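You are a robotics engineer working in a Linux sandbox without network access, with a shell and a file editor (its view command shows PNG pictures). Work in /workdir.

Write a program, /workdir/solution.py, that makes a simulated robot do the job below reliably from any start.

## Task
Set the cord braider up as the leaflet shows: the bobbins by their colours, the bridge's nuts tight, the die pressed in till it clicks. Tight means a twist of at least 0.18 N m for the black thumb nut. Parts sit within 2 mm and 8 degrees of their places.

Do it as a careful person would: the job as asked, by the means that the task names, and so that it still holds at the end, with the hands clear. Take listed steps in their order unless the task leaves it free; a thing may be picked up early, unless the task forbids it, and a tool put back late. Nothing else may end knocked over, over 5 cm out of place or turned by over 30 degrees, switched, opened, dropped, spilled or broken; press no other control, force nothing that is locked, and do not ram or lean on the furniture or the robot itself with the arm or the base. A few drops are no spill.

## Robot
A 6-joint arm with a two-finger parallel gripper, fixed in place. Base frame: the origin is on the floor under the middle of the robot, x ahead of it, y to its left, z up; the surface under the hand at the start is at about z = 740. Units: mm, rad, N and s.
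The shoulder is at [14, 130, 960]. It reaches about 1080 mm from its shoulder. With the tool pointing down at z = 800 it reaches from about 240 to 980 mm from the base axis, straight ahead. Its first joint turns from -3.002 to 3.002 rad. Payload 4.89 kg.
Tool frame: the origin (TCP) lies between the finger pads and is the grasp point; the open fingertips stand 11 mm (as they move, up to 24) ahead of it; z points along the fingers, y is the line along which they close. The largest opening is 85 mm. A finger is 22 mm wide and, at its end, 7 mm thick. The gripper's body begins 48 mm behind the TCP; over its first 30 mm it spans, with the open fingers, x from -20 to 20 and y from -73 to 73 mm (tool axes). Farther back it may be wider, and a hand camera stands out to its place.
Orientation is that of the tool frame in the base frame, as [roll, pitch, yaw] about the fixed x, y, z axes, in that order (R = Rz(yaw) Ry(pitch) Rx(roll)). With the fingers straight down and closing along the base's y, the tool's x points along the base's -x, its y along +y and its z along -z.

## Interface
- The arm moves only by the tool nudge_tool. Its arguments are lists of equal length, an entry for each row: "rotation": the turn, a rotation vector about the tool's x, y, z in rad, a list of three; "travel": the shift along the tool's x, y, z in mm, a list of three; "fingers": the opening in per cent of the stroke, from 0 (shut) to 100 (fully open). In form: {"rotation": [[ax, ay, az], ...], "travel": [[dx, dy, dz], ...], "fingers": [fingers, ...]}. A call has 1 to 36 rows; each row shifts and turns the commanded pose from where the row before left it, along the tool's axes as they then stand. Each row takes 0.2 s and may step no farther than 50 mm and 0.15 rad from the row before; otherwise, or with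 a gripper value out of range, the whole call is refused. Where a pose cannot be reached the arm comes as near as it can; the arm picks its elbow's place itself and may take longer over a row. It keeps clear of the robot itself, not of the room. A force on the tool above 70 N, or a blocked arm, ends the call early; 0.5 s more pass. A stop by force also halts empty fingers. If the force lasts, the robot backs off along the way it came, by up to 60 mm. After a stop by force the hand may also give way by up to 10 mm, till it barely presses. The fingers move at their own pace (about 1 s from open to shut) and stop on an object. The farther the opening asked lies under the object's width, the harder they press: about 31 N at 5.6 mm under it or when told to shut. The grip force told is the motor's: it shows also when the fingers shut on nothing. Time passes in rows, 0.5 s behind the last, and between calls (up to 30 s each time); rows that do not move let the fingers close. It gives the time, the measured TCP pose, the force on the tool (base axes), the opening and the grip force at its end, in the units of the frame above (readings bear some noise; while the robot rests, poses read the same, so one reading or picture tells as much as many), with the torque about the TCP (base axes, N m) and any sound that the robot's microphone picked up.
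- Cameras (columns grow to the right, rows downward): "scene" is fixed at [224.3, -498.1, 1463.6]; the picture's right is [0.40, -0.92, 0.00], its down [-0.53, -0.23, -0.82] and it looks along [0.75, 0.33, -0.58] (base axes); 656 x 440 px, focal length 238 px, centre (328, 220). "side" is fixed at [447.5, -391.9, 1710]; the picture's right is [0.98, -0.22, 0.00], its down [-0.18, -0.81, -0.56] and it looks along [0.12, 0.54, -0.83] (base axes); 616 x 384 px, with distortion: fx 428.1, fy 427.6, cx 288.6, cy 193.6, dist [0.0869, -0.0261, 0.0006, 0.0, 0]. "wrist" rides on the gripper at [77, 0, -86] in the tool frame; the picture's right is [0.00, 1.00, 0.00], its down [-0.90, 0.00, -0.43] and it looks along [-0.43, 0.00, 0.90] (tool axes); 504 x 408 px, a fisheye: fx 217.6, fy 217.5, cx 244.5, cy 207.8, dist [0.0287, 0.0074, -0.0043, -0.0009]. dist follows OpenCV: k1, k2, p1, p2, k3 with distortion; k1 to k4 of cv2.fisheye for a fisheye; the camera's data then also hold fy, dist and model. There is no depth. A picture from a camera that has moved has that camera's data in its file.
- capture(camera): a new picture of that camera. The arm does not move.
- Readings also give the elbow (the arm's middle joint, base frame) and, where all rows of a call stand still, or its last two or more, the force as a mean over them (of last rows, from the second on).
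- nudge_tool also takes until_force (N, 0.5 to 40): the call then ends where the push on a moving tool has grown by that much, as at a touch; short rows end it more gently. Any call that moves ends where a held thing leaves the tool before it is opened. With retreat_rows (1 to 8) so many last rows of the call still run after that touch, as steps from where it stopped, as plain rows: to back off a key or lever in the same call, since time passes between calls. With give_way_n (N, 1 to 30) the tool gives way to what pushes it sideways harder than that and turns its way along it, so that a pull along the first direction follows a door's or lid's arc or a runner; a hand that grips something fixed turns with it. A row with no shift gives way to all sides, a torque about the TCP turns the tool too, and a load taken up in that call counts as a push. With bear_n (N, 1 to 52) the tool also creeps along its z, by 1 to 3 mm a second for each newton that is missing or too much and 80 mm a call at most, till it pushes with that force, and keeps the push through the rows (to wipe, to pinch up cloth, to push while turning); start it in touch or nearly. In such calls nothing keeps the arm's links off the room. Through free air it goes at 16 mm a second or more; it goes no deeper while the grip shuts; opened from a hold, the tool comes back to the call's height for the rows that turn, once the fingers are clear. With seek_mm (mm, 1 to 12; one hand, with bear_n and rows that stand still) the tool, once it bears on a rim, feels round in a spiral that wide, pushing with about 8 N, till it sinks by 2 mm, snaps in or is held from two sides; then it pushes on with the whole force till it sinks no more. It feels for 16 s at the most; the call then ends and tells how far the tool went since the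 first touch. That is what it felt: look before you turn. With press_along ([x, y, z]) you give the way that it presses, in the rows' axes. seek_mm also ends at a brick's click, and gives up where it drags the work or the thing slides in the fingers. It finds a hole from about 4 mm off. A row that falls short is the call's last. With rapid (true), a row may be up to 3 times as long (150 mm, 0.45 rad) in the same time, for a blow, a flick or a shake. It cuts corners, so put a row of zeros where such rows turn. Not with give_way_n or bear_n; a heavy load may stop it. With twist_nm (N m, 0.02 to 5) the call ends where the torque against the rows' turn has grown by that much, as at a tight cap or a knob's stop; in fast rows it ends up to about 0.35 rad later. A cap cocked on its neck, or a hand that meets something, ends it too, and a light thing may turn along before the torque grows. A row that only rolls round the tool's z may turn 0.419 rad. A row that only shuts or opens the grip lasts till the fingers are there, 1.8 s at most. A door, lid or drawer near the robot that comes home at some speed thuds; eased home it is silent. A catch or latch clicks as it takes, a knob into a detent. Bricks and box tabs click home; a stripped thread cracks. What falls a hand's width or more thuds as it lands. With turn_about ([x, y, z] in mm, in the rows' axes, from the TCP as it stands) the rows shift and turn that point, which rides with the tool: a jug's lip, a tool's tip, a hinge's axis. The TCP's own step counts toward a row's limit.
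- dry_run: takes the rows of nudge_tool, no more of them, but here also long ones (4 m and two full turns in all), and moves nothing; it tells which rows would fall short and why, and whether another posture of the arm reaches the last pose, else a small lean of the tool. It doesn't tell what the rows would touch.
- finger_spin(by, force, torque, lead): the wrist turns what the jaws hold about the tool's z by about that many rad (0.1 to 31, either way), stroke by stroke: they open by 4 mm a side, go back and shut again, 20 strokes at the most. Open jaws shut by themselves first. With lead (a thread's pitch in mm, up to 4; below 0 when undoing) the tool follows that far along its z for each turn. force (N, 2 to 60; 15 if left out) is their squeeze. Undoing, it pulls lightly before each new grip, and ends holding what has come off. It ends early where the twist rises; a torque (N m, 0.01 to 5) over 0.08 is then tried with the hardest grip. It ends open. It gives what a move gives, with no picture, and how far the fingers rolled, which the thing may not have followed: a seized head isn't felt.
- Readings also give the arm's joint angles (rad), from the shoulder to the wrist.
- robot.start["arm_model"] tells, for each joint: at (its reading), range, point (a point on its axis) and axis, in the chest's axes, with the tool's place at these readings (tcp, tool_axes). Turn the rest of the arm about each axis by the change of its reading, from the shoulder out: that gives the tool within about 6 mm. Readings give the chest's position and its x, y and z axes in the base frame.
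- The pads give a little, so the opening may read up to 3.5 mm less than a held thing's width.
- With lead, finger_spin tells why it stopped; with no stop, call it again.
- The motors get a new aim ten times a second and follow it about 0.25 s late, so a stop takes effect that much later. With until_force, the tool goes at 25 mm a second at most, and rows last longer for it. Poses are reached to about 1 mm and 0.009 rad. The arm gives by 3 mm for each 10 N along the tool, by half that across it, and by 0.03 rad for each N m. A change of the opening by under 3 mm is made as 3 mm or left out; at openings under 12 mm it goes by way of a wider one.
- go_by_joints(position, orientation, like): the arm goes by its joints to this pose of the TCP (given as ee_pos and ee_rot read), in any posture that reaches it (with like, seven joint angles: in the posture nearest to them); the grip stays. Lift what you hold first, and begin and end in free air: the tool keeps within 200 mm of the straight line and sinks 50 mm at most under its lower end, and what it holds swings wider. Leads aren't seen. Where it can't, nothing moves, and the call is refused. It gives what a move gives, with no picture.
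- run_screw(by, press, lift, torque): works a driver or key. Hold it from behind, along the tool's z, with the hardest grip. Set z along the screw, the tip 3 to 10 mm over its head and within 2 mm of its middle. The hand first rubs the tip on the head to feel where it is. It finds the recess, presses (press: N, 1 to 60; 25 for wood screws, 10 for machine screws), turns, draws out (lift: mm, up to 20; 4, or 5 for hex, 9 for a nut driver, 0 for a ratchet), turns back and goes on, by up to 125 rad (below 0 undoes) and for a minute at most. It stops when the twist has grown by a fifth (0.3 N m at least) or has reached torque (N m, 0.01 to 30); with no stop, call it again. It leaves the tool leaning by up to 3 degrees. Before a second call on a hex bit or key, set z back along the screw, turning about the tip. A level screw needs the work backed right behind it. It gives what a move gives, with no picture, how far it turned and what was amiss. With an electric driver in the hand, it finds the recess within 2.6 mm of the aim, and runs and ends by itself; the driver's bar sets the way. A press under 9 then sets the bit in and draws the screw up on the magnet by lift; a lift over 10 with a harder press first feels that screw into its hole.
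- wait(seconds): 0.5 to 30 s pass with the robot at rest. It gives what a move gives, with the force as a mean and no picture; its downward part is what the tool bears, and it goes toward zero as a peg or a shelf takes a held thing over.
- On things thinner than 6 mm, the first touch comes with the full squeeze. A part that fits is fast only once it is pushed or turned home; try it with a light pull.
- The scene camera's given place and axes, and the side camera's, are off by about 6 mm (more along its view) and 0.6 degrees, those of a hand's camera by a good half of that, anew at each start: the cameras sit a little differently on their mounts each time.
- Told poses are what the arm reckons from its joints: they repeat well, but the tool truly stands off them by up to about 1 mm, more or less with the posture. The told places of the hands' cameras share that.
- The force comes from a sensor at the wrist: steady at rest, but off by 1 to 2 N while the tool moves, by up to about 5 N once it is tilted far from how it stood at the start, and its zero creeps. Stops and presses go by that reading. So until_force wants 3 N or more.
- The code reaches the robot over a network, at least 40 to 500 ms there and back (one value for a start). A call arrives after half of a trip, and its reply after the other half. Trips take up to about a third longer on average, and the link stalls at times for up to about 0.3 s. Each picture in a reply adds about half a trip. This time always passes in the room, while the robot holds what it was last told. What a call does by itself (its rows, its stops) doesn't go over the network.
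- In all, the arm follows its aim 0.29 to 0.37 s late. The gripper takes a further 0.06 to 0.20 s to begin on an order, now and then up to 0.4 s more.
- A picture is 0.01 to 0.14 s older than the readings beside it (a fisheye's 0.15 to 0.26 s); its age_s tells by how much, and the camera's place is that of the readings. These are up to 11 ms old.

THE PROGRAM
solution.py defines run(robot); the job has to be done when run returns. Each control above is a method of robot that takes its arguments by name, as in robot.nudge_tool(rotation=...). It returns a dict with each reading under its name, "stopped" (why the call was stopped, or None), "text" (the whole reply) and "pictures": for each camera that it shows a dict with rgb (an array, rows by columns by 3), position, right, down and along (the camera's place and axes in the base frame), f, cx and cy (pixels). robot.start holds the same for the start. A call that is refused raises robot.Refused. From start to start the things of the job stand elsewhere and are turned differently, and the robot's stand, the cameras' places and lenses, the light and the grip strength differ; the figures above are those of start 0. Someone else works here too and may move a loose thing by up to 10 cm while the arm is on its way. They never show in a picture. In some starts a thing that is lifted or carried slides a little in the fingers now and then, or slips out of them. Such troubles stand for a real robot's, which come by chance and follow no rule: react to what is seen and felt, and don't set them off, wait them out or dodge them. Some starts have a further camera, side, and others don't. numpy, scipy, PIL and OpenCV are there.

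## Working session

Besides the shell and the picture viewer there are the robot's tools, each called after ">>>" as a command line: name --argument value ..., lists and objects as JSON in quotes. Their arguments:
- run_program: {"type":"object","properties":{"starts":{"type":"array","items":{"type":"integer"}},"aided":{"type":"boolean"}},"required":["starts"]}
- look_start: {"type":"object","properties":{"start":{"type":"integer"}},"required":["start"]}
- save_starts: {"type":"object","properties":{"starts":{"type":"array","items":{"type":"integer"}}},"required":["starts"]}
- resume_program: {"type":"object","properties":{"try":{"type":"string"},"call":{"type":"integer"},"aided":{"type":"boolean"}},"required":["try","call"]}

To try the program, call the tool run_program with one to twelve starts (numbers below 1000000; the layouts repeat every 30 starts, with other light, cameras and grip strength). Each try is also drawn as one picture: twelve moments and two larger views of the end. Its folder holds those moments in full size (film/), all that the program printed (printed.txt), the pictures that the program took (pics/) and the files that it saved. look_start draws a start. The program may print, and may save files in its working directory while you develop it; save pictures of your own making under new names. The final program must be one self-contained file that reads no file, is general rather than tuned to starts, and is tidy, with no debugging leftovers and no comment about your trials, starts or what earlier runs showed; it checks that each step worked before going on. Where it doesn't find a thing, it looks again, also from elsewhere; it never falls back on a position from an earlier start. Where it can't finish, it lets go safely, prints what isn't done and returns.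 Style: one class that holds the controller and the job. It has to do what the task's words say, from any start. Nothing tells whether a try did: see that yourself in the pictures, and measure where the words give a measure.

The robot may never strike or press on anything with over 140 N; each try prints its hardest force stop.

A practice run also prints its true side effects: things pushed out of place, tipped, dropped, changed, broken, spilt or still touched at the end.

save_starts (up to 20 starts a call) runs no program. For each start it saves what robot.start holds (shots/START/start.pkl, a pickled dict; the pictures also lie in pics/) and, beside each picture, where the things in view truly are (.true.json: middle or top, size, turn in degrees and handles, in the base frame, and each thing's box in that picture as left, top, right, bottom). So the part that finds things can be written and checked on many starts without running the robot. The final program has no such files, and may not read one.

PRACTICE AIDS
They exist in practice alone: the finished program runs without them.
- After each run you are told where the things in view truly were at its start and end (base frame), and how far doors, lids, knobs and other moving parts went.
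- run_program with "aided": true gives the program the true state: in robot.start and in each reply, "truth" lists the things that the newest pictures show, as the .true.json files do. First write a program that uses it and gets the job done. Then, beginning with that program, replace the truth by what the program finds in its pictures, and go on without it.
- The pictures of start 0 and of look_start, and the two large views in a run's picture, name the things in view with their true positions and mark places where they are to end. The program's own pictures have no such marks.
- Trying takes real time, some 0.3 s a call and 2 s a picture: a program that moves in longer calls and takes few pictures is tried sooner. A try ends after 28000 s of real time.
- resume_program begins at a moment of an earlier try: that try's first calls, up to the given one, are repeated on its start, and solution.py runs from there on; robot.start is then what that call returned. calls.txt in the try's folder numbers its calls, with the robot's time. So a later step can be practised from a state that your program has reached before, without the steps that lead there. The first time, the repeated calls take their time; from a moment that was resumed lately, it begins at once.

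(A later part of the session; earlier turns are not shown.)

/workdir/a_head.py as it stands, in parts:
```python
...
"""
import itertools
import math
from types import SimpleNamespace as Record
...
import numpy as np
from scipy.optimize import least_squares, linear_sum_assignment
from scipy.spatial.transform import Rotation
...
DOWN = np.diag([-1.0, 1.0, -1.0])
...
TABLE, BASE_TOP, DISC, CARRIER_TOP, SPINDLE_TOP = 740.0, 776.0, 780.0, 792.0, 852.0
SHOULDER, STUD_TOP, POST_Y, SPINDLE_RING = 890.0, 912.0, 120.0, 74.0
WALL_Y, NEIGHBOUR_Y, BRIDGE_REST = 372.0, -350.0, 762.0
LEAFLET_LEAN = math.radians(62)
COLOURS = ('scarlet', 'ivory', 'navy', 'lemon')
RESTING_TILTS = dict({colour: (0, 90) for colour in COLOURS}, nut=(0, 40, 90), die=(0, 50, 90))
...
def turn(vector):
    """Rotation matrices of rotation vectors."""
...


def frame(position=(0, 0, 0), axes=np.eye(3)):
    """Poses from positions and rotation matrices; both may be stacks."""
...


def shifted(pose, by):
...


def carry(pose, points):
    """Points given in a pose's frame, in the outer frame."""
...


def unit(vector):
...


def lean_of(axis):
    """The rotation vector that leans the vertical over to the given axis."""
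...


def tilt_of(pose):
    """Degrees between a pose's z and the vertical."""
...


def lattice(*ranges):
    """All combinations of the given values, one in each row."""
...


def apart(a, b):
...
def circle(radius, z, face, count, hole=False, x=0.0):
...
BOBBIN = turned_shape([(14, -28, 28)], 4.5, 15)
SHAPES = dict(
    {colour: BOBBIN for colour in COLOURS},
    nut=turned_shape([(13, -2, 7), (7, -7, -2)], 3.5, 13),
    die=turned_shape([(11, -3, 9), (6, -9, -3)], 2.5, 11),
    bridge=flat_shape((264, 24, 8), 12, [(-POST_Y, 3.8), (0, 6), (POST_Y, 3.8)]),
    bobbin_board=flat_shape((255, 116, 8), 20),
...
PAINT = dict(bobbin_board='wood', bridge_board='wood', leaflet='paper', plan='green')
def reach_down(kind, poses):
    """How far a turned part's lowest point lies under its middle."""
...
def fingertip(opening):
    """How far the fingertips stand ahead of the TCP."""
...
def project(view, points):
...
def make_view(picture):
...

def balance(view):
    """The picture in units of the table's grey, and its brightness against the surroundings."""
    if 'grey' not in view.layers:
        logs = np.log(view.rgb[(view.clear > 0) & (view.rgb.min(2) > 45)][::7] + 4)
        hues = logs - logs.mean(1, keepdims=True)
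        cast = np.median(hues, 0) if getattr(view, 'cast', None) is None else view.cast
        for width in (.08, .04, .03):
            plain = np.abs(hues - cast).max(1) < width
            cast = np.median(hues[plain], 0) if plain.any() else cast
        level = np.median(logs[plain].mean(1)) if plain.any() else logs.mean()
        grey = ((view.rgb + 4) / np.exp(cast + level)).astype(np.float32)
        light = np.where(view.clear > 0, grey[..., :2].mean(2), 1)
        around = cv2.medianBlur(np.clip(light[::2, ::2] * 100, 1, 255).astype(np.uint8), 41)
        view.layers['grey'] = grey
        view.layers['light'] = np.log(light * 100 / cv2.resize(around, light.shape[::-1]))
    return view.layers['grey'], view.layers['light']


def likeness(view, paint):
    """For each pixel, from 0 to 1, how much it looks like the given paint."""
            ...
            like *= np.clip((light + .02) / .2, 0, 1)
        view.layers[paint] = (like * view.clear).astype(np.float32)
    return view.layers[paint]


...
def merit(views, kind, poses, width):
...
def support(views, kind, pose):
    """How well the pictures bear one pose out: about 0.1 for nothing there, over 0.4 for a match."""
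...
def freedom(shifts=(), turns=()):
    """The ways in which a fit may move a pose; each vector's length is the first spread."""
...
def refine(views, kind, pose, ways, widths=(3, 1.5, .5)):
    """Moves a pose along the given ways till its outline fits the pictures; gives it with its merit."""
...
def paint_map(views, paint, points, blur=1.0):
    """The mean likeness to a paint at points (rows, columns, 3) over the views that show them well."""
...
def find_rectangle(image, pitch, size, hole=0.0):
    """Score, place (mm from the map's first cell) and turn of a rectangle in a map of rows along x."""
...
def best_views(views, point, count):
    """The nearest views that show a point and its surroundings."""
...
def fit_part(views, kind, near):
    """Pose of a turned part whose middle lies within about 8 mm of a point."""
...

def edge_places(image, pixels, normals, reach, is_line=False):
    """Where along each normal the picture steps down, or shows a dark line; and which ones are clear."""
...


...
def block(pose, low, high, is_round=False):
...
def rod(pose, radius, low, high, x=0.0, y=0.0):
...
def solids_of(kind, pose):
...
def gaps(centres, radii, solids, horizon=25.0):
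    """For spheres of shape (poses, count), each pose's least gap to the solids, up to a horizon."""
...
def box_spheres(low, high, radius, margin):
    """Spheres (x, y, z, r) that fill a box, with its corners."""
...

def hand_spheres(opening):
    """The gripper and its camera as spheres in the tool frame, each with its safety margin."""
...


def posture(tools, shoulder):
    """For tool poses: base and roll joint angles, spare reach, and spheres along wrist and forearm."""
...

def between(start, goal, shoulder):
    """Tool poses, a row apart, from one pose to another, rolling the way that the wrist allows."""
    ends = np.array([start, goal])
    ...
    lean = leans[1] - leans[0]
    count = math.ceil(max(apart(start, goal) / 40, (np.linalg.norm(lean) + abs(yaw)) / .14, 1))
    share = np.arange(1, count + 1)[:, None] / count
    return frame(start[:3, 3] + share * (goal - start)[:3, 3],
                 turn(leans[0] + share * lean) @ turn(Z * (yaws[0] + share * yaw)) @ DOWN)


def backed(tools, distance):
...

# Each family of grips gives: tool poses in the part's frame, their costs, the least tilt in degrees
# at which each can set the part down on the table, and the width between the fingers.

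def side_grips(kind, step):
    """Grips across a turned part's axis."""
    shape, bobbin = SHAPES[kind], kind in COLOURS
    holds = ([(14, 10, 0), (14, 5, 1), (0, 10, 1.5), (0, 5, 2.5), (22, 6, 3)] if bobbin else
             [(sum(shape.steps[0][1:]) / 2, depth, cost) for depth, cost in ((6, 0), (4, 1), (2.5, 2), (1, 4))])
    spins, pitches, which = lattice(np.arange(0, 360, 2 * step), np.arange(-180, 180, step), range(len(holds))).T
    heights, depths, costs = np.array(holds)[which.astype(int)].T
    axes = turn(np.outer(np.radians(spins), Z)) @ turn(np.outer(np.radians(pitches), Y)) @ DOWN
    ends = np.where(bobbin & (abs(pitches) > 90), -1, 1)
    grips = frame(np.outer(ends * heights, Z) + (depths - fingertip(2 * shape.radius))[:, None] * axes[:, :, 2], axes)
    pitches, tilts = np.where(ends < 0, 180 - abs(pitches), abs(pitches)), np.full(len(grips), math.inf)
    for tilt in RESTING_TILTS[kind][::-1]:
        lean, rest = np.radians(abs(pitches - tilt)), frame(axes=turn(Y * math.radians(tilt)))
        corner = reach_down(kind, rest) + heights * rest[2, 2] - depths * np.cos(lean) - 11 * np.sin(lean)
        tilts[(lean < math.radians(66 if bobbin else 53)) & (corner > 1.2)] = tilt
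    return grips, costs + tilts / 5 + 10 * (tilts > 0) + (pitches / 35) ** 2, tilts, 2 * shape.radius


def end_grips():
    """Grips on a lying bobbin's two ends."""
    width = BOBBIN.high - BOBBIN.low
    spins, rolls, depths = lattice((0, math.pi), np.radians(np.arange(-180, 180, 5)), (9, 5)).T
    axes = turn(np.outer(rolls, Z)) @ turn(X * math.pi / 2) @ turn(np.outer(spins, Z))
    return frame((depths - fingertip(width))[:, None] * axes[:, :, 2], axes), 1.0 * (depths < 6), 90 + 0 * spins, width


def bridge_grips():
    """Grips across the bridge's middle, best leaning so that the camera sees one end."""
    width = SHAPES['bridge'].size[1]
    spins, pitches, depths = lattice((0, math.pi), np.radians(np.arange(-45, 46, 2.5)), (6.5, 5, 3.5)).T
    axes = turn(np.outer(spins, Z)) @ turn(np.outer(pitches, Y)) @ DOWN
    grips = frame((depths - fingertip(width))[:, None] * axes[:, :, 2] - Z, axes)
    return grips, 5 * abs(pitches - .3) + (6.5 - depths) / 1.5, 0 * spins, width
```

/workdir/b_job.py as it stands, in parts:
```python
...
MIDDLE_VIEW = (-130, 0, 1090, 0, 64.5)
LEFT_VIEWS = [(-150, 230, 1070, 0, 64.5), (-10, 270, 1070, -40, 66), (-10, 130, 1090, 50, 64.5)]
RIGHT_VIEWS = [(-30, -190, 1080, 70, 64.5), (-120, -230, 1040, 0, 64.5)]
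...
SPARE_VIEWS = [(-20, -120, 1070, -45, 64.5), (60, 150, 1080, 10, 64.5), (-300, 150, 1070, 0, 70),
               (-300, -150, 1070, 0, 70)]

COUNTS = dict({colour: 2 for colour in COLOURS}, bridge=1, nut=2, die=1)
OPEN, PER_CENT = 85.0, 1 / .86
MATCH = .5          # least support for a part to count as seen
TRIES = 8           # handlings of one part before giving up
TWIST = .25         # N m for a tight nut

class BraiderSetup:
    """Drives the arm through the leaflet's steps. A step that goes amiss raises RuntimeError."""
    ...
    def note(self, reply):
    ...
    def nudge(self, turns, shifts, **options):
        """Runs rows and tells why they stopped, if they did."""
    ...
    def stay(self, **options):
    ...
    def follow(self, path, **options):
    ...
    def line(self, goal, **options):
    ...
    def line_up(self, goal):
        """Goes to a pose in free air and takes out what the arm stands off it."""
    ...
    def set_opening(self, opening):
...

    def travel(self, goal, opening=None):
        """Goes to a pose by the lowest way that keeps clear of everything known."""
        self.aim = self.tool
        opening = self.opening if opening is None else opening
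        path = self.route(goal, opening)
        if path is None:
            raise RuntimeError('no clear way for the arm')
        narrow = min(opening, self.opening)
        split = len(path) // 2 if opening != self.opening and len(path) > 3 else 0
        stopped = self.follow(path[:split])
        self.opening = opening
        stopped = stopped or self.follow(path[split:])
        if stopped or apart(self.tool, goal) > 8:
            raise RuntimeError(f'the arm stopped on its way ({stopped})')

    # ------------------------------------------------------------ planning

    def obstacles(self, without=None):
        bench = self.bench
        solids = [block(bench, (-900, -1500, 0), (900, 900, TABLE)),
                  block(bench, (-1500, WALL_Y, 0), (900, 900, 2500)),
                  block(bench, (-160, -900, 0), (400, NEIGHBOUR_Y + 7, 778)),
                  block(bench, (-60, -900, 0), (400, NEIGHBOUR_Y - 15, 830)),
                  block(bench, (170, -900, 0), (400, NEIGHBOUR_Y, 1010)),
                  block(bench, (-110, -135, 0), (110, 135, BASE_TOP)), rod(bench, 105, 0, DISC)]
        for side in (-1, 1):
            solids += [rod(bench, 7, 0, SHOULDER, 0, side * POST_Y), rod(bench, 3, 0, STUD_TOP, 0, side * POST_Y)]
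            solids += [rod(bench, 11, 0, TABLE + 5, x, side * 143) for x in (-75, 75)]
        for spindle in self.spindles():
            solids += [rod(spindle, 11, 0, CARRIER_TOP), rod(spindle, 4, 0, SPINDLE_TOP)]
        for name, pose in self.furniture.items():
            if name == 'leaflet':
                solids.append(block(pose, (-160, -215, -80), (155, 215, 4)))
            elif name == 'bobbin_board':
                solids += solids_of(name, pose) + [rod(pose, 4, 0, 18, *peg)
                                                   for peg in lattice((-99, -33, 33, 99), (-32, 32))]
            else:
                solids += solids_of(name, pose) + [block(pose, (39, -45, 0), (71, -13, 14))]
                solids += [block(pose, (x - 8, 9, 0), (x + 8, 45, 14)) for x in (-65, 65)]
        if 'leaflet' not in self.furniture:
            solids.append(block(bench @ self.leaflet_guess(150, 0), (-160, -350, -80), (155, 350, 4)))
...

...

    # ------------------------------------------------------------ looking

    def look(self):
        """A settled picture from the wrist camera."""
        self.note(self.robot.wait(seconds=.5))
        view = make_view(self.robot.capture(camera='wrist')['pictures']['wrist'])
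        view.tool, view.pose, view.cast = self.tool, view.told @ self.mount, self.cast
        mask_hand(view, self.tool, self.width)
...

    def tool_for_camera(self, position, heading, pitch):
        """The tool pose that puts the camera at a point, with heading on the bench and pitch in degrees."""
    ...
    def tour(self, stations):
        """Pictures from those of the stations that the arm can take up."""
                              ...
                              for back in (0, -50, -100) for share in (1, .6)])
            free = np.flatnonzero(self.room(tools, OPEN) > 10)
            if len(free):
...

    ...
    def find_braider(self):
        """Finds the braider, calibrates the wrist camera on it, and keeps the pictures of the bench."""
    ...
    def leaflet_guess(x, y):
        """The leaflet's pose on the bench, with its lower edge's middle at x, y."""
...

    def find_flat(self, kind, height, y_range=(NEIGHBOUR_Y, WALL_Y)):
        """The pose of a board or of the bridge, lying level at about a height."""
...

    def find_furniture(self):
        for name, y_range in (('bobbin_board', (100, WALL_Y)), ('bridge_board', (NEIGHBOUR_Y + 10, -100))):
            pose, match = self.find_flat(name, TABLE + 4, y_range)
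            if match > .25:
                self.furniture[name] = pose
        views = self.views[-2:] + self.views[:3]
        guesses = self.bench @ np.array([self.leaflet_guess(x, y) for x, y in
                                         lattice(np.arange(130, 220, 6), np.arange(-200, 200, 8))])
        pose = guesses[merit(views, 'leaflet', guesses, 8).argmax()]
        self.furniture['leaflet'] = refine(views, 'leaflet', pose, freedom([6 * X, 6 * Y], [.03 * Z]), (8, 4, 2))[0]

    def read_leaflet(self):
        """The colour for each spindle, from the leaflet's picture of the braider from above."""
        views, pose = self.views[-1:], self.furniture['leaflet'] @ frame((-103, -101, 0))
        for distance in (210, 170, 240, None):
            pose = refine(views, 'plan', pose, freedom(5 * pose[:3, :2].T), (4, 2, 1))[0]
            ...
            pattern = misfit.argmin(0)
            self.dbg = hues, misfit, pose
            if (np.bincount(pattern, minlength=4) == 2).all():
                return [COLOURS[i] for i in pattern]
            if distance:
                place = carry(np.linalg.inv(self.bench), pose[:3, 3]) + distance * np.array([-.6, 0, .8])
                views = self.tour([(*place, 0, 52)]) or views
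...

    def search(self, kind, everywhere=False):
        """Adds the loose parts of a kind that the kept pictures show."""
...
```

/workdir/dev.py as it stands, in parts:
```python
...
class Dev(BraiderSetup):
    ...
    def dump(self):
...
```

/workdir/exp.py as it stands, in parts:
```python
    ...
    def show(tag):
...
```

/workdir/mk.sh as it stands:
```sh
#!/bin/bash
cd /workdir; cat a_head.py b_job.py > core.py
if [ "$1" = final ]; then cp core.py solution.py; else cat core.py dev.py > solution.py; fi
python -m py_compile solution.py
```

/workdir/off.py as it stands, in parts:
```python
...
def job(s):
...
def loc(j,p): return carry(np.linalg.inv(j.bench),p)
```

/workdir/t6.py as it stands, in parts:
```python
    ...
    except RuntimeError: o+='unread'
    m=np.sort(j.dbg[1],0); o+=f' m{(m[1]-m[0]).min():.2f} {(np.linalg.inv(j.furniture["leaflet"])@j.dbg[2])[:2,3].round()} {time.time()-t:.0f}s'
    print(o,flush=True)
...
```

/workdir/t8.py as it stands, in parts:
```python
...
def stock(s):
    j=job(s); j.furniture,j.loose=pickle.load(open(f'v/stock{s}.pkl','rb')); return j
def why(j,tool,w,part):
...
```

View /workdir/v/a.png

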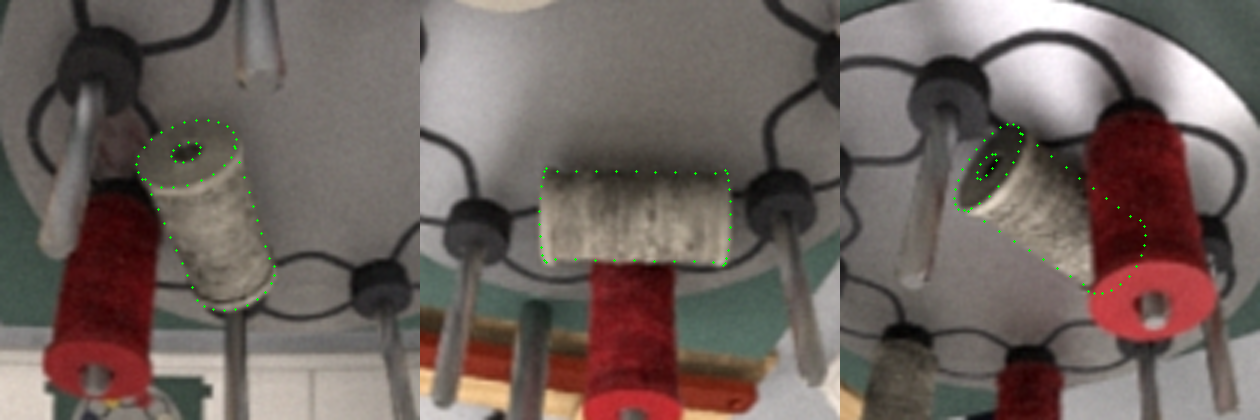

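```bash
cd /workdir && cp a_head.py v/a_head_1.py && cp b_job.py v/b_job_1.py && python - <<'EOF'
s=open('a_head.py').read()
def rep(a,b):
    global s
    assert s.count(a)==1,a
    s=s.replace(a,b)
rep("from scipy.optimize import least_squares, linear_sum_assignment","from scipy.optimize import least_squares")
rep("WALL_Y, NEIGHBOUR_Y, BRIDGE_REST = 372.0, -350.0, 762.0","WALL_Y, NEIGHBOUR_Y = 374.0, -350.0")
rep('''def balance(view):''','''def shaded(view, spheres, point=None):
    """A view without what the spheres (x, y, z, r) cover; with a point, only those in front of it count."""
    eye, clear = view.pose[:3, 3], view.clear.copy()
    ranges = np.linalg.norm(spheres[:, :3] - eye, axis=1)
    front = ranges < (np.inf if point is None else np.linalg.norm(point - eye))
    for pixel, radius in zip(project(view, spheres[front, :3]), spheres[front, 3] * view.f / ranges[front]):
        cv2.circle(clear, (int(pixel[0] * 4), int(pixel[1] * 4)), int(radius * 4.4 + 4), 0, -1, shift=2)
    balance(view)
    return Record(**dict(vars(view), clear=clear))


def balance(view):''')
rep("view.layers[paint] = (like * view.clear).astype(np.float32)","view.layers[paint] = like.astype(np.float32)")
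rep('''def edge_places(''','''def fit_bridge(views, points):
    """Pose of the bridge from points that look like its paint."""
    random, size = np.random.default_rng(0), SHAPES['bridge'].size
    starts, ends = points[random.integers(len(points), size=(2, 200))]
    rays = points - starts[:, None]
    near = np.linalg.norm(np.cross(rays, unit(ends - starts + .1)[:, None]), axis=-1) < 15
    points = points[near[near.sum(1).argmax()]]
    along = np.linalg.svd(points - points.mean(0), full_matrices=False)[2][0]
    across = unit(np.cross(Z, along))
    pose = frame(points.mean(0), np.c_[along, across, np.cross(along, across)])
    slides, rises, rolls = lattice(np.arange(-60, 61, 6), (-6, -3, 0, 3), np.radians(np.arange(-60, 91, 30))).T
    seeds = pose @ frame(np.outer(slides, X) + np.outer(rises, Z), turn(np.outer(rolls, X)))
    merits, fits = merit(views, 'bridge', seeds, size[2] / 2), []
    for seed in (seeds[np.where(rolls == 0, merits, -np.inf).argmax()], seeds[merits.argmax()]):
        x, y, z = seed[:3, :3].T
        fits.append(refine(views, 'bridge', seed, freedom([3 * x, 2 * y, 2 * z], [.12 * x, .02 * y, .02 * z]),
                           (3, 2, 1, .5)))
    return max(fits, key=lambda fit: fit[1])[0]


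def edge_places(''')
rep('''def hand_spheres(opening):''','''def spheres_of(solids):
    """Spheres (x, y, z, r) that fill the solids."""
    sets = [(solid.pose, box_spheres(-solid.half, solid.half, 15, 0)[:-8]) for solid in solids]
    return np.concatenate([np.c_[carry(pose, spheres[:, :3]), spheres[:, 3]] for pose, spheres in sets])


@functools.lru_cache
def hand_spheres(opening):''')
rep("import itertools\n","import functools\nimport itertools\n")
rep('''def between(start, goal, shoulder):
    """Tool poses, a row apart, from one pose to another, rolling the way that the wrist allows."""''','''def between(start, goal, shoulder, via=()):
    """Tool poses, a row apart, from one pose by some points to another, rolling as the wrist allows."""''')
rep('''    count = math.ceil(max(apart(start, goal) / 40, (np.linalg.norm(lean) + abs(yaw)) / .14, 1))
    share = np.arange(1, count + 1)[:, None] / count
    return frame(start[:3, 3] + share * (goal - start)[:3, 3],
''','''    points = np.array([start[:3, 3], *via, goal[:3, 3]])
    lengths = np.r_[0, np.cumsum(np.linalg.norm(np.diff(points, axis=0), axis=1) + 1e-6)]
    count = math.ceil(max(lengths[-1] / 40, (np.linalg.norm(lean) + abs(yaw)) / .14))
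    share = np.arange(1, count + 1)[:, None] / count
    return frame(np.hstack([np.interp(share * lengths[-1], lengths, column) for column in points.T]),
''')
i=s.index("# Each family of grips")
s=s[:i]+'''# Each family of grips gives: tool poses in the part's frame, their costs, the least tilt in degrees
# at which each can set the part down on the table, and the width between the fingers.

def side_grips(kind, step):
    """Grips across a turned part's axis, each at a height on it and with the fingertips a depth beyond."""
    shape, bobbin = SHAPES[kind], kind in COLOURS
    holds = ([(14, 12, 0), (14, 5, 1), (0, 12, 1.5), (0, 5, 2.5), (22, 6, 3), (8, 2, 5)] if bobbin else
             [(sum(shape.steps[0][1:]) / 2, depth, cost) for depth, cost in ((6, 0), (4, 1), (2.5, 2), (1, 4))
              if kind == 'nut' or depth < 6])
    spins, pitches, which = lattice(np.arange(0, 360, 2 * step), np.arange(-180, 180, step), range(len(holds))).T
    heights, depths, costs = np.array(holds)[which.astype(int)].T
    axes = turn(np.outer(np.radians(spins), Z)) @ turn(np.outer(np.radians(pitches), Y)) @ DOWN
    ends = np.where(bobbin & (abs(pitches) > 90), -1, 1)
    grips = frame(np.outer(ends * heights, Z) + (depths - fingertip(2 * shape.radius))[:, None] * axes[:, :, 2], axes)
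    pitches, tilts = np.where(ends < 0, 180 - abs(pitches), abs(pitches)), np.full(len(grips), math.inf)
    for tilt in RESTING_TILTS[kind][::-1]:
        lean, rest = np.radians(abs(pitches - tilt)), frame(axes=turn(Y * math.radians(tilt)))
        corner = reach_down(kind, rest) + heights * rest[2, 2] - depths * np.cos(lean) - 11 * np.sin(lean)
        tilts[(lean < math.radians(66 if bobbin else 53)) & (corner > 1.2)] = tilt
    costs = costs + np.where(tilts > 0, 10 + np.minimum(tilts, 180) / 5, 0) + (pitches / 35) ** 2
    return grips, costs, tilts, 2 * shape.radius


def end_grips():
    """Grips on a lying bobbin's two ends."""
    width = BOBBIN.high - BOBBIN.low
    spins, rolls, depths = lattice((0, math.pi), np.radians(np.arange(-180, 180, 5)), (9, 5, 1, -3)).T
    axes = turn(np.outer(rolls, Z)) @ turn(X * math.pi / 2) @ turn(np.outer(spins, Z))
    return frame((depths - fingertip(width))[:, None] * axes[:, :, 2], axes), (9 - depths) / 3, 90 + 0 * spins, width


def bridge_grips():
    """Grips across the bridge's middle, best leaning so that the camera sees one end."""
    width = SHAPES['bridge'].size[1]
    spins, pitches, depths = lattice((0, math.pi), np.radians(np.arange(-45, 46, 2.5)), (7.5, 6, 4.5, 3, 2, 0)).T
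    axes = turn(np.outer(spins, Z)) @ turn(np.outer(pitches, Y)) @ DOWN
    grips = frame((depths - fingertip(width))[:, None] * axes[:, :, 2], axes)
    return grips, 5 * abs(pitches - .3) + (7.5 - depths) / 1.5, 0 * spins, width
'''
open('a_head.py','w').write(s)

s=open('b_job.py').read()
i=s.index("    def travel(self"); j=s.index("    # ------------------------------------------------------------ looking")
s=s[:i]+'''    def travel(self, goal, opening=None):
        """Goes to a pose by the lowest way that keeps clear of everything known."""
        self.aim = self.tool
        opening = self.opening if opening is None else opening
        path = self.route(goal, opening)
        if path is None:
            raise RuntimeError('no clear way for the arm')
        split = len(path) // 2 if opening != self.opening else 0
        stopped = self.follow(path[:split])
        self.opening = opening
        stopped = stopped or self.follow(path[split:])
        if stopped or apart(self.tool, goal) > 8:
            raise RuntimeError(f'the arm stopped on its way ({stopped})')

    # ------------------------------------------------------------ planning

    def on_bench(self, pose):
        """A pose's place in the bench frame."""
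        return carry(np.linalg.inv(self.bench), pose[:3, 3])

    def on_braider(self, pose):
        return math.hypot(*self.on_bench(pose)[:2]) < 135 and pose[2, 3] > BASE_TOP

    def spindles(self):
        """The spindles' places on the floor, counterclockwise from the leaflet's side."""
        angles = np.radians(22.5 + 45 * np.arange(8))
        return self.bench @ frame(SPINDLE_RING * np.c_[np.cos(angles), np.sin(angles), 0 * angles])

    def obstacles(self, without=()):
        """Everything known as solids, the table first."""
        bench = self.bench
        solids = [block(bench, (-900, -1500, 0), (900, 900, TABLE)),
                  block(bench, (-1500, WALL_Y, 0), (900, 900, 2500)),
                  block(bench, (-160, -900, TABLE), (400, NEIGHBOUR_Y + 7, 778)),
                  block(bench, (-60, -900, TABLE), (400, NEIGHBOUR_Y - 15, 830)),
                  block(bench, (170, -900, TABLE), (400, NEIGHBOUR_Y, 1010)),
                  block(bench, (-110, -135, TABLE), (110, 135, BASE_TOP)), rod(bench, 105, TABLE, DISC)]
        for side in (-1, 1):
            solids += [rod(bench, 7, TABLE, SHOULDER, 0, side * POST_Y),
                       rod(bench, 3, SHOULDER - 6, STUD_TOP, 0, side * POST_Y)]
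            solids += [rod(bench, 11, TABLE - 17, TABLE + 5, x, side * 143) for x in (-75, 75)]
        for spindle in self.spindles():
            solids += [rod(spindle, 11, DISC - 10, CARRIER_TOP), rod(spindle, 4, DISC, SPINDLE_TOP)]
        for name, pose in self.furniture.items():
            if name == 'leaflet':
                solids.append(block(pose, (-160, -215, -80), (155, 215, 4)))
            elif name == 'bobbin_board':
                solids += solids_of(name, pose) + [rod(pose, 4, 0, 18, *peg)
                                                   for peg in lattice((-99, -33, 33, 99), (-32, 32))]
            else:
                solids += solids_of(name, pose) + [block(pose, (39, -45, 0), (71, -13, 14))]
                solids += [block(pose, (x - 8, 9, 0), (x + 8, 45, 14)) for x in (-65, 65)]
        if 'leaflet' not in self.furniture:
            solids.append(block(bench @ self.leaflet_guess(150, 0), (-160, -350, -80), (155, 350, 4)))
        for part in self.loose + self.seated:
            if not any(part is other for other in without):
                solids += solids_of(part.kind, part.pose)
        return solids

    def room(self, tools, opening, solids, laden=False):
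        """The gap that arm and hand keep at each tool pose; negative where they touch or can't reach."""
        spheres = hand_spheres(opening)
        if laden:
            spheres = np.r_[spheres, spheres_of(solids_of(self.held.kind, self.held.grip))]
        arm = posture(tools, self.shoulder)
        room = np.where((arm.spare > 0) & (abs(arm.roll) < 2.95), 0.0, -99.0)
        for some in (spheres[::-7], spheres):
            able = room > -7
            if able.any():
                room[able] = gaps(np.concatenate([carry(tools[able], some[:, :3]), arm.centres[able]], 1),
                                  np.r_[some[:, 3], arm.radii], solids)
        return room

    def way_round(self, start, goal):
        """Points that lead a carried part round the braider's front to the side of its seat."""
        if not self.held or self.held.kind == 'bridge' or self.on_braider(start) or not self.on_braider(goal):
            return []
        first, last = (np.clip(math.atan2(y, -x), -2, 2) for x, y, _ in map(self.on_bench, (start, goal)))
        angles = np.linspace(first, first if self.held.kind == 'die' else last, 8)
        return carry(self.bench, np.c_[-185 * np.cos(angles), 185 * np.sin(angles),
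                                       np.linspace(start[2, 3], goal[2, 3], 8)])

    def route(self, goal, opening):
        """Tool poses from here to a goal, or None."""
        start, home, solids = self.aim, carry(self.bench, (-200, 0, 0)), self.obstacles()
        opening = self.held.width if self.held else max(opening, self.opening)

        def raised(pose, height, pull):
            toward = (home - pose[:3, 3]) * (1, 1, 0)
            return shifted(pose, Z * max(height - pose[2, 3], 0) + unit(toward) * min(pull, np.linalg.norm(toward)))

        ends = np.minimum(self.room(np.array([start, goal]), opening, solids, bool(self.held)), 15)
        best = (-6.0, None)
        for backs, pulls, detour, height in itertools.product(
                ((0, 0), (70, 0), (0, 70)), ((0, 0), (70, 70), (180, 0), (0, 180), (180, 180), (500, 500)),
                (True, False) if self.held else (False,), (0, 870, 910, 950, 990, 1040, 1100)):
            out, over = backed(start, backs[0]), backed(goal, backs[1])
            corners = [start, out, raised(out, height, pulls[0]), raised(over, height, pulls[1]), over, goal]
            legs = [between(a, b, self.shoulder, self.way_round(a, b) if detour else [])
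                    for a, b in zip(corners, corners[1:]) if abs(a - b).max() > 1e-6] or [goal[None]]
            path = np.concatenate([np.concatenate([leg, leg[-1:]]) for leg in legs])[:-1]
            halves = shifted(path, (np.concatenate([start[None], path[:-1]]) - path)[:, :3, 3] / 2)
            checked = np.concatenate([path, halves])
            needed = np.minimum.reduce([end + .1 * np.linalg.norm((checked - pose)[:, :3, 3], axis=1)
                                        for end, pose in zip(ends, (start, goal))])
            slack = (self.room(checked, opening, solids, bool(self.held)) - np.minimum(needed, 15)).min()
            if slack > -1:
                return path
            if slack > best[0]:
                best = (slack, path)
        return best[1]

    def choose(self, tools, costs, room_of):
        """Index of the tool pose with the least cost, counting scant room as a cost; None if none is free."""
        arm = posture(tools, self.shoulder)
        costs = costs + .6 * np.maximum(abs(arm.roll) - 1.6, 0) + .05 * np.maximum(25 - arm.spare, 0)
        order = np.argsort(costs)
        order = order[((arm.spare > 0) & (abs(arm.roll) < 2.9) & np.isfinite(costs))[order]]
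        best, best_cost = None, math.inf
        for first in range(0, len(order), 120):
            batch = order[first:first + 120]
            if costs[batch[0]] >= best_cost:
                break
            room = room_of(batch)
            total = np.where(room > 0, costs[batch] + 6 * np.exp(-np.maximum(room, 0) / 3), math.inf)
            if total.min() < best_cost:
                best, best_cost = batch[total.argmin()], total.min()
        return best

    def least_room(self, stages):
        """The least room for each of some hand moves over their stages (tool poses, opening, solids)."""
        room = self.room(*stages[0])
        for tools, opening, solids in stages[1:]:
            free = room > 0
            if free.any():
                room[free] = np.minimum(room[free], self.room(tools[free], opening, solids))
        return room

    def work_room(self, tools, width, opening, solids, lift):
        """Least room while the hand comes along its axis, shuts or opens, and rises by a lift."""
        return self.least_room([(backed(tools, back), opening, solids) for back in (0, 20, 40, APPROACH)]
                               + [(shifted(tools, Z * lift * share), width, solids) for share in (0, .5, 1)])

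    def plan_grasp(self, part, without=()):
        """The best way to take a part, as if some others were gone; None if the hand has no room."""
        kind, solids = part.kind, self.obstacles([part, *without])
        if kind == 'bridge':
            pose = part.pose @ frame(axes=turn(X * math.pi * (part.pose[2, 2] < 0)))
            families = [(bridge_grips(), 11, (0,)), (bridge_grips(), 6, (0,))]
        else:
            lean = lean_of(part.pose[:3, 2] * (-1 if kind in COLOURS and part.pose[2, 2] < 0 else 1))
            pose = frame(part.pose[:3, 3], turn(lean) @ turn(Z * math.atan2(-lean[0], lean[1])))
            families = [(side_grips(kind, 7.5), 11, (0,)), (side_grips(kind, 2.5), 6, (0,))]
            families += [(end_grips(), spare, (0,)) for spare in (11, 6) if kind in COLOURS]
            families += [(side_grips(kind, 5), 12, (-.3, -.17, .17, .3))]
        pinned = tilt_of(pose) < 25 and kind in COLOURS
        lifts = [SPINDLE_TOP - CARRIER_TOP + 8] if pinned and self.on_braider(pose) else [50, 20 if pinned else 6]
        for ((grips, costs, tilts, width), spare, skews), lift in itertools.product(families, lifts):
            pad = frame(Z * (fingertip(width) - 8))
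            skewed = pad @ frame(axes=turn(np.outer(skews, X))) @ np.linalg.inv(pad)
            tools = (pose @ grips[:, None] @ skewed).reshape(-1, 4, 4)
            lean = 180 - tilt_of(tools)
            costs = (np.add.outer(costs, 10 * np.abs(skews)).ravel() + (lean / 35) ** 2 + 6 * abs(tools[:, 2, 1])
                     + np.where((lean > 75) | (abs(tools[:, 2, 1]) > .8), math.inf, 0))
            best = self.choose(tools, costs, lambda i: self.work_room(tools[i], width, width + spare, solids, lift))
            if best is not None:
                return Record(part=part, pose=pose, tool=tools[best], grip=np.linalg.inv(grips[best // len(skews)]),
                              width=width, opening=width + spare, lift=lift, tilt=tilts[best // len(skews)])
        return None

    def plan_put(self, places, lift, costs=0.0):
        """The best of some poses for the held part that the hand can bring it to from above."""
        tools, solids = places @ np.linalg.inv(self.held.grip), self.obstacles()
        width, swing = self.held.width, np.linalg.norm((tools - self.tool)[:, :3, :3], axis=(1, 2))
        best = self.choose(tools, costs + .4 * swing, lambda i: self.work_room(tools[i], width, width + 11, solids, lift))
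        return None if best is None else places[best]

    def plan_push(self, part):
        """First and last tool pose of a push with the shut fingers that gets a part into the open."""
        count, random = 6000, np.random.default_rng(len(self.loose) + int(part.pose[0, 3] * 10) % 997)
        body, others = spheres_of(solids_of(part.kind, part.pose)), self.obstacles([part])
        bottom, radius = (body[:, 2] - body[:, 3]).min(), body[0, 3]
        walls = [s for s in others if s.pose[2, 3] + abs(s.pose[2, :3]) @ s.half > bottom + 4]
        ways = turn(np.outer(random.uniform(0, 2 * math.pi, count), Z))
        runs, moves = random.uniform(12, 45, (count, 1)), ways[:, :, 0]
        tips = body[random.integers(len(body), size=count), :3] + np.einsum('nij,nj->ni', ways, random.uniform(
            (-radius - 22, -.6 * radius, -.6 * radius), (-radius / 2 - 7, .6 * radius, .7 * radius), (count, 3)))
        axes = (turn(random.normal(0, .4, (count, 3)) * (1, 1, 0)) @ ways
                @ turn(np.outer(random.integers(4, size=count) * math.pi / 2, Z)) @ DOWN)
        firsts = backed(frame(tips, axes), fingertip(0))
        lasts = shifted(firsts, moves * (runs + 8))
        squeeze = np.min([gaps(body[:, :3] + (moves * runs * share)[:, None], body[:, 3], walls, 5)
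                          for share in (.3, .6, 1)], 0) - min(gaps(body[None, :, :3], body[:, 3], walls)[0], 0)
        ends = part.pose[:3, 3] + moves * runs
        costs = (-gaps(ends[:, None], np.zeros(1), walls, 60) / 4 + np.maximum(-squeeze, 0) + runs[:, 0] / 30
                 + (tips[:, 2] - part.pose[2, 3]) / 10 + np.linalg.norm(ends - self.shoulder, axis=1) / 15)
        solids = self.obstacles()
        best = self.choose(firsts, costs, lambda i: self.least_room(
            [(backed(firsts[i], back), 0, solids) for back in (0, 15, 35, APPROACH)]
            + [(tools, 0, others) for tools in (lasts[i], (firsts[i] + lasts[i]) / 2, backed(lasts[i], 40))]))
        return None if best is None else (firsts[best], lasts[best])

'''+s[j:]
rep("free = np.flatnonzero(self.room(tools, OPEN) > 10)","free = np.flatnonzero(self.room(tools, OPEN, self.obstacles()) > 10)")
i=s.index("    def find_flat(self"); j=s.index("        views = self.views[-2:] + self.views[:3]")
s=s[:i]+'''    def find_furniture(self):
        """Finds the two boards that the parts are kept on, and the leaflet."""
        for name, y_range in (('bobbin_board', (100, WALL_Y)), ('bridge_board', (NEIGHBOUR_Y + 10, -100))):
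            pitch, size = 3.0, SHAPES[name].size
            xs, ys = np.arange(-450, 330, pitch), np.arange(*y_range, pitch)
            points = carry(self.bench, lattice(xs, ys, [TABLE + size[2]])).reshape(len(xs), len(ys), 3)
            _, place, yaw = find_rectangle(paint_map(self.views, PAINT[name], points), pitch, size[:2])
            yaw = (yaw + math.pi / 2) % math.pi - math.pi / 2
            pose = self.bench @ frame((xs[0] + place[0], ys[0] + place[1], TABLE + size[2] / 2), turn(Z * yaw))
            views = best_views(self.views, pose[:3, 3], 3)
            if views:
                pose = refine(views, name, pose, freedom([5 * X, 5 * Y], [.03 * Z]), (6, 3, 1.5, .5))[0]
                if support(views, name, pose) > .25:
                    self.furniture[name] = pose
'''+s[j:]
rep("            self.dbg = hues, misfit, pose\n","")
rep("place = carry(np.linalg.inv(self.bench), pose[:3, 3]) + distance","place = self.on_bench(pose) + distance")
i=s.index("    def search(self")
s=s[:i]+'''    def unhidden(self, views, point, without=()):
        """The views without what posts, spindles and known parts hide at a point."""
        slender = [s for s in self.obstacles(without) if np.sort(s.half)[1] < 16 and apart(s.pose, frame(point)) < 250
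                   and gaps(point[None, None], np.zeros(1), [s])[0] > 1]
        return [shaded(view, spheres_of(slender), point) for view in views] if slender else views

    def missing(self, kind):
        return COUNTS[kind] - sum(part.kind == kind for part in self.loose + self.seated)

    def search_bridge(self):
        xs, ys = np.arange(-400, 300, 6.0), np.arange(NEIGHBOUR_Y - 20, WALL_Y, 6.0)
        points = carry(self.bench, lattice(np.arange(TABLE + 6, STUD_TOP + 20, 7), xs, ys)[:, [1, 2, 0]])
        paint = paint_map(self.views, 'bridge', points.reshape(-1, len(ys), 3)).ravel()
        points = points[np.argsort(-paint)[:250]]
        views = best_views(self.views, np.median(points, 0), 4)
        if len(views) > 1:
            pose = fit_bridge(views, points)
            if support(views, 'bridge', pose) > MATCH:
                self.loose.append(Record(kind='bridge', pose=pose, checked=True))

    def search(self, kind, everywhere):
        """Adds the loose turned parts of a kind that the kept pictures show."""
        bobbin, missing = kind in COLOURS, self.missing(kind)
        xs, ys = np.arange(-480, 340, 4.0), np.arange(NEIGHBOUR_Y - 120 * everywhere, WALL_Y - 12, 4.0)
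        zs = np.arange(755, 890 if everywhere else 780, 11) if bobbin else np.arange(749, 920 if everywhere else 760, 8)
        points = carry(self.bench, lattice(zs, xs, ys)[:, [1, 2, 0]])
        taken = [solid for part in self.loose + self.seated for solid in solids_of(part.kind, part.pose)]
        views = [shaded(view, spheres_of(taken)) for view in self.views] if taken and everywhere else self.views
        size = 2.2 if bobbin else 1.3
        maps = [paint_map(views, kind, layer) for layer in points.reshape(len(zs), len(xs), len(ys), 3)]
        peaks = np.ravel([cv2.GaussianBlur(m, (0, 0), size) - .8 * cv2.GaussianBlur(m, (0, 0), 3 * size) for m in maps])
        points, peaks = points[peaks > .12], peaks[peaks > .12]
        borne = (points[:, 2] < 800) | (np.linalg.norm((points - self.bench[:3, 3])[:, :2], axis=1) < 150)
        points, peaks = points[borne], peaks[borne]
        taken += [block(self.furniture['leaflet'], (-175, -222, -150), (155, 222, 8)),
                  block(self.bench, (-112, -137, 0), (112, 137, BASE_TOP if everywhere else 900))]
        found = []
        for _ in range(missing + 3 + 3 * everywhere):
            free = gaps(points[:, None], np.zeros(1), taken) > 5 if len(points) else np.zeros(0, bool)
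            points, peaks, taken = points[free], peaks[free], []
            if not len(points) or sum(match > MATCH + .12 for match, _ in found) >= missing:
                break
            point = points[peaks.argmax()]
            taken.append(rod(frame(point), 12, -30, 30))
            views = best_views(self.unhidden(self.views, point), point, 4)
            if len(views) > 1:
                pose = fit_part(views, kind, point)
                match = support(views, kind, pose)
                if match > MATCH and all(apart(pose, other) > 18 for other in [
                        *(part.pose for part in self.loose + self.seated), *(fit[1] for fit in found)]):
                    found.append((match, pose))
                    taken.append(rod(pose, SHAPES[kind].radius + 8, SHAPES[kind].low - 8, SHAPES[kind].high + 8))
        self.loose += [Record(kind=kind, pose=pose, checked=bobbin and tilt_of(pose) < 1, match=match)
                       for match, pose in sorted(found, key=lambda fit: -fit[0])[:missing]]

    def take_stock(self):
        """Finds all loose parts in the kept pictures, and looks from more places for any that are missing."""
        self.loose = []
        for everywhere, stations in ((False, []), (True, BRAIDER_VIEWS), (True, SPARE_VIEWS)):
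            if any(map(self.missing, COUNTS)):
                self.views += self.tour(stations)
            for kind in filter(self.missing, COUNTS):
                if kind == 'bridge':
                    self.search_bridge()
                else:
                    self.search(kind, everywhere)

    def look_round(self):
        self.views = self.tour(LEFT_VIEWS[::-1] + [MIDDLE_VIEW] + RIGHT_VIEWS)
        self.take_stock()

    def inspect(self, part):
        """Looks at a turned part closely from up to three sides and fits its pose anew."""
        middle, solids, views = part.pose[:3, 3], self.obstacles(), []
        headings, pitches, distances = lattice(np.arange(-180, 180, 15), (45, 55, 64.5, 78), (170, 210, 260)).T
        sights = np.c_[np.cos(np.radians(headings)), np.sin(np.radians(headings)), -np.tan(np.radians(pitches))]
        sights = unit(sights) @ self.bench[:3, :3].T
        tools = np.array([self.tool_for_camera(middle - d * s, h, p)
                          for d, s, h, p in zip(distances, sights, headings, pitches)])
        lines = middle - sights[:, None] * np.arange(20, 170, 10)[:, None]
        costs = (np.maximum(10 - gaps(lines, np.zeros(15), self.obstacles([part])), 0) / 2
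                 + (distances - 170) / 40 + abs(pitches - 45) / 20)
        for _ in range(3):
            swing = np.linalg.norm((tools - self.tool)[:, :3, :3], axis=(1, 2))
            best = self.choose(tools, costs + .4 * swing, lambda i: self.room(tools[i], OPEN, solids) - 8)
            if best is None:
                break
            self.travel(tools[best], OPEN)
            views.append(self.look())
            costs = costs + 3 * np.maximum(np.cos(np.radians(headings - headings[best])), 0) ** 2
        part.checked = True
        if views:
            views = self.unhidden(views, middle, [part])
            part.pose = fit_part(views, part.kind, middle)
            if support(views, part.kind, part.pose) < MATCH - .05:
                raise RuntimeError(f'the {part.kind} part is not where it was')

    def sees(self, kind, pose, without=()):
        """A part's pose as a new picture shows it near the given one, or None if it isn't there."""
        views = self.unhidden([self.look()], pose[:3, 3], without)
        shifts = 2 * turn(lean_of(unit(views[0].pose[:3, 3] - pose[:3, 3])))[:, :2].T
        fit = refine(views, kind, pose, freedom(shifts, [.01 * Z] * (kind == 'bridge')))[0]
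        match = support(views, kind, fit)
        return fit if match > MATCH - .12 and apart(fit, pose) < 5 else None

    def check_grip(self):
        """Measures how far the held part has slid in the fingers; tells whether that is much."""
        view, held = self.look(), self.held
        pose, (x, y, z) = self.tool @ held.grip, self.tool[:3, :3].T
        downs = unit(np.array([-Z + y[2] * y, self.tool[:3, :3] @ held.down]))
        slides = np.arange(-1.5, 26 if held.kind in COLOURS else 10, .5)
        poses = shifted(pose, (downs[:, None] * slides[:, None]).reshape(-1, 3))
        fit = poses[(merit([view], held.kind, poses, 1) - np.tile(abs(slides), 2) / 4).argmax()]
        if held.kind == 'bridge':
            fit = refine([view], 'bridge', fit, freedom([x], [.04 * y]), (2, 1, .5))[0]
        held.grip = np.linalg.inv(self.tool) @ fit
        return apart(fit, pose) > 4 or fit[:3, 2] @ pose[:3, 2] < math.cos(.06)

    # ------------------------------------------------------------ handling

    def pick(self, grasp):
        """Takes a loose part and lifts it."""
        part = grasp.part
        self.travel(backed(grasp.tool, APPROACH), grasp.opening)
        pose = self.sees(part.kind, grasp.pose, [part])
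        if pose is None:
            raise RuntimeError(f'the {part.kind} part is not where it was')
        tool = pose @ np.linalg.inv(grasp.pose) @ grasp.tool
        self.line_up(backed(tool, 32))
        if self.line(tool, until_force=6) and apart(self.tool, tool) > 3:
            raise RuntimeError(f'the hand met something over the {part.kind} part')
        self.loose = [other for other in self.loose if other is not part]
        grip = shifted(grasp.grip, carry(np.linalg.inv(self.tool), tool[:3, 3]) * (1, 0, 1))
        self.held = Record(kind=part.kind, width=grasp.width, grip=grip, down=-tool[2, :3] * (1, 0, 1))
        self.stay()
        if self.width > grasp.width + 4:
            raise RuntimeError(f'the {part.kind} part is askew in the fingers')
        stopped = self.line(shifted(self.aim, Z * grasp.lift), until_force=20)
        if stopped or grasp.lift < 50 and self.line(backed(self.aim, APPROACH), until_force=20):
            self.let_go()
            raise RuntimeError(f'the {part.kind} part is caught')

    def poses_for(self, position, tilt=0.0):
        """Poses at a place for the held part, turned all ways about the vertical, the fingers side by side."""
        grip, headings = self.held.grip, turn(np.outer(np.radians(np.arange(0, 360, 10)), Z))
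        pitch = math.atan2(grip[0, 2], -grip[2, 2])
        if self.held.kind in COLOURS and abs(pitch) > math.pi / 2:
            pitch -= math.copysign(math.pi, pitch)
        lean = 0.0 if abs(grip[1, 2]) > .7 else pitch - math.copysign(math.radians(tilt), pitch)
        return frame(position, headings @ turn(Y * np.clip(lean, -1.3, 1.3)) @ DOWN @ grip[:3, :3])

    def height_over(self, place):
        return (self.tool @ self.held.grip)[2, 3] - place[2, 3]

    def lower(self, place, force=4):
        """Lowers the held part toward a place till it touches; gives how far over the place it then is."""
        self.line(shifted(place @ np.linalg.inv(self.held.grip), -4 * Z), until_force=force)
        return self.height_over(place)

    def feel_in(self, place, force):
        """Feels the held part onto its pin or into its hole; gives how far over the place it then is."""
        self.stay(bear_n=force, seek_mm=4, press_along=(-self.tool[2, :3]).tolist())
        return self.height_over(place)

    def let_go(self):
        self.set_opening(self.held.width + 11)
        self.line(backed(self.aim, APPROACH))

    def set_down(self, tilt):
        """Sets the held part on a free spot of the table, to be taken anew."""
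        kind = self.held.kind
        self.check_grip()
        spots = carry(self.bench, lattice((-180, -220, -260), np.arange(-200, 250, 40), [TABLE + 45]))
        free = gaps(spots[:, None], np.zeros(1), self.obstacles()[1:], 80)
        costs = np.linalg.norm(spots - self.tool[:3, 3], axis=1) / 200 + (80 - free) / 10
        places = np.concatenate([self.poses_for(spot, tilt) for spot in spots[np.argsort(costs)[:6]]])
        places[:, 2, 3] = TABLE + (-SHAPES[kind].low if kind == 'bridge' else reach_down(kind, places))
        costs = np.repeat(np.sort(costs)[:6], len(places) // 6)
        if kind == 'bridge':
            costs = costs + 20 * abs(places[:, :3, 0] @ self.bench[:3, 0])
        place = next(filter(np.any, (self.plan_put(shifted(places, Z * rise), 40, costs) for rise in (2, 8, 16))), None)
        if place is None:
            raise RuntimeError(f'there is no spot for the {kind} part')
        self.travel(shifted(place, 25 * Z) @ np.linalg.inv(self.held.grip))
        self.lower(shifted(place, -16 * Z), 3)
        pose = self.tool @ self.held.grip
        self.let_go()
        part = Record(kind=kind, pose=pose, checked=False)
        self.loose.append(part)
        if tilt == 0:
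            level = turn(-lean_of(pose[:3, 2] * np.sign(pose[2, 2]))) @ pose[:3, :3]
            pose, views = frame(np.r_[pose[:2, 3], TABLE - SHAPES[kind].low], level), [self.look()]
            pose = refine(views, kind, pose, freedom([2 * X, 2 * Y], [.02 * Z] * (kind == 'bridge')))[0]
            if support(views, kind, pose) > MATCH + .1 or kind == 'bridge':
                part.pose, part.checked = pose, True

    def make_way(self, part):
        """Gives the hand room at a part: moves a loose one that is in the way, or pushes the part free."""
        others = [other for other in self.loose if other is not part]
        wanted = self.plan_grasp(part, others) if others else None
        for other in others if wanted else []:
            solids = solids_of(other.kind, other.pose)
            if self.work_room(wanted.tool[None], wanted.width, wanted.opening, solids, wanted.lift)[0] < 1:
                grasp = self.plan_grasp(other)
                if grasp:
                    self.pick(grasp)
                    return self.set_down(grasp.tilt)
        push = self.plan_push(part)
        if push is None:
            raise RuntimeError(f'the hand has no room at the {part.kind} part')
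        first, last = push
        self.travel(backed(first, APPROACH), 0)
        self.line_up(backed(first, 32))
        if not self.line(first, until_force=6) or apart(self.tool, first) < 5:
            self.line(last, until_force=12)
        self.line(backed(self.aim, 40), until_force=12)
        self.loose = others
        return self.look_round()

    def recover(self):
        """Leaves the hand empty and in free air."""
        self.aim = self.tool
        with contextlib.suppress(RuntimeError):
            if self.held:
                self.line(shifted(self.aim, Z * 30), until_force=10)
                self.set_down(0)
        with contextlib.suppress(RuntimeError):
            if self.held:
                self.line(shifted(self.aim, Z * (TABLE - self.aim[2, 3])), until_force=4)
                self.let_go()
        if self.room(self.tool[None], self.opening, self.obstacles())[0] < 12:
            self.line(backed(self.aim, 45), until_force=15)

    # ------------------------------------------------------------ seating

    def hover(self, seat, lift):
        """Brings the held part over its seat; gives its pose in the seat, or None if the hand has no room."""
        for _ in range(3):
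            places = self.poses_for(seat[:3, 3])
            if self.held.kind == 'bridge':
                level = frame(axes=turn(X * math.pi * (places[0, 2, 2] < 0)))
                places = seat @ frame(axes=turn(np.outer((0, math.pi), Z))) @ level
            place = self.plan_put(places, lift + 8)
            if place is None:
                return None
            self.travel(shifted(place, Z * (lift + 8)) @ np.linalg.inv(self.held.grip))
            if not self.check_grip():
                break
        self.line_up(shifted(place, Z * lift) @ np.linalg.inv(self.held.grip))
        return place

    def insert(self, seat, depth, offsets=((0, 0), (0, 0))):
        """Lowers the held part by a depth onto its pins or into its hole; tells whether it went."""
        kind = self.held.kind
        for x, y in offsets:
            place = self.hover(shifted(seat, self.bench[:3, :3] @ (x, y, 0)), depth + 6)
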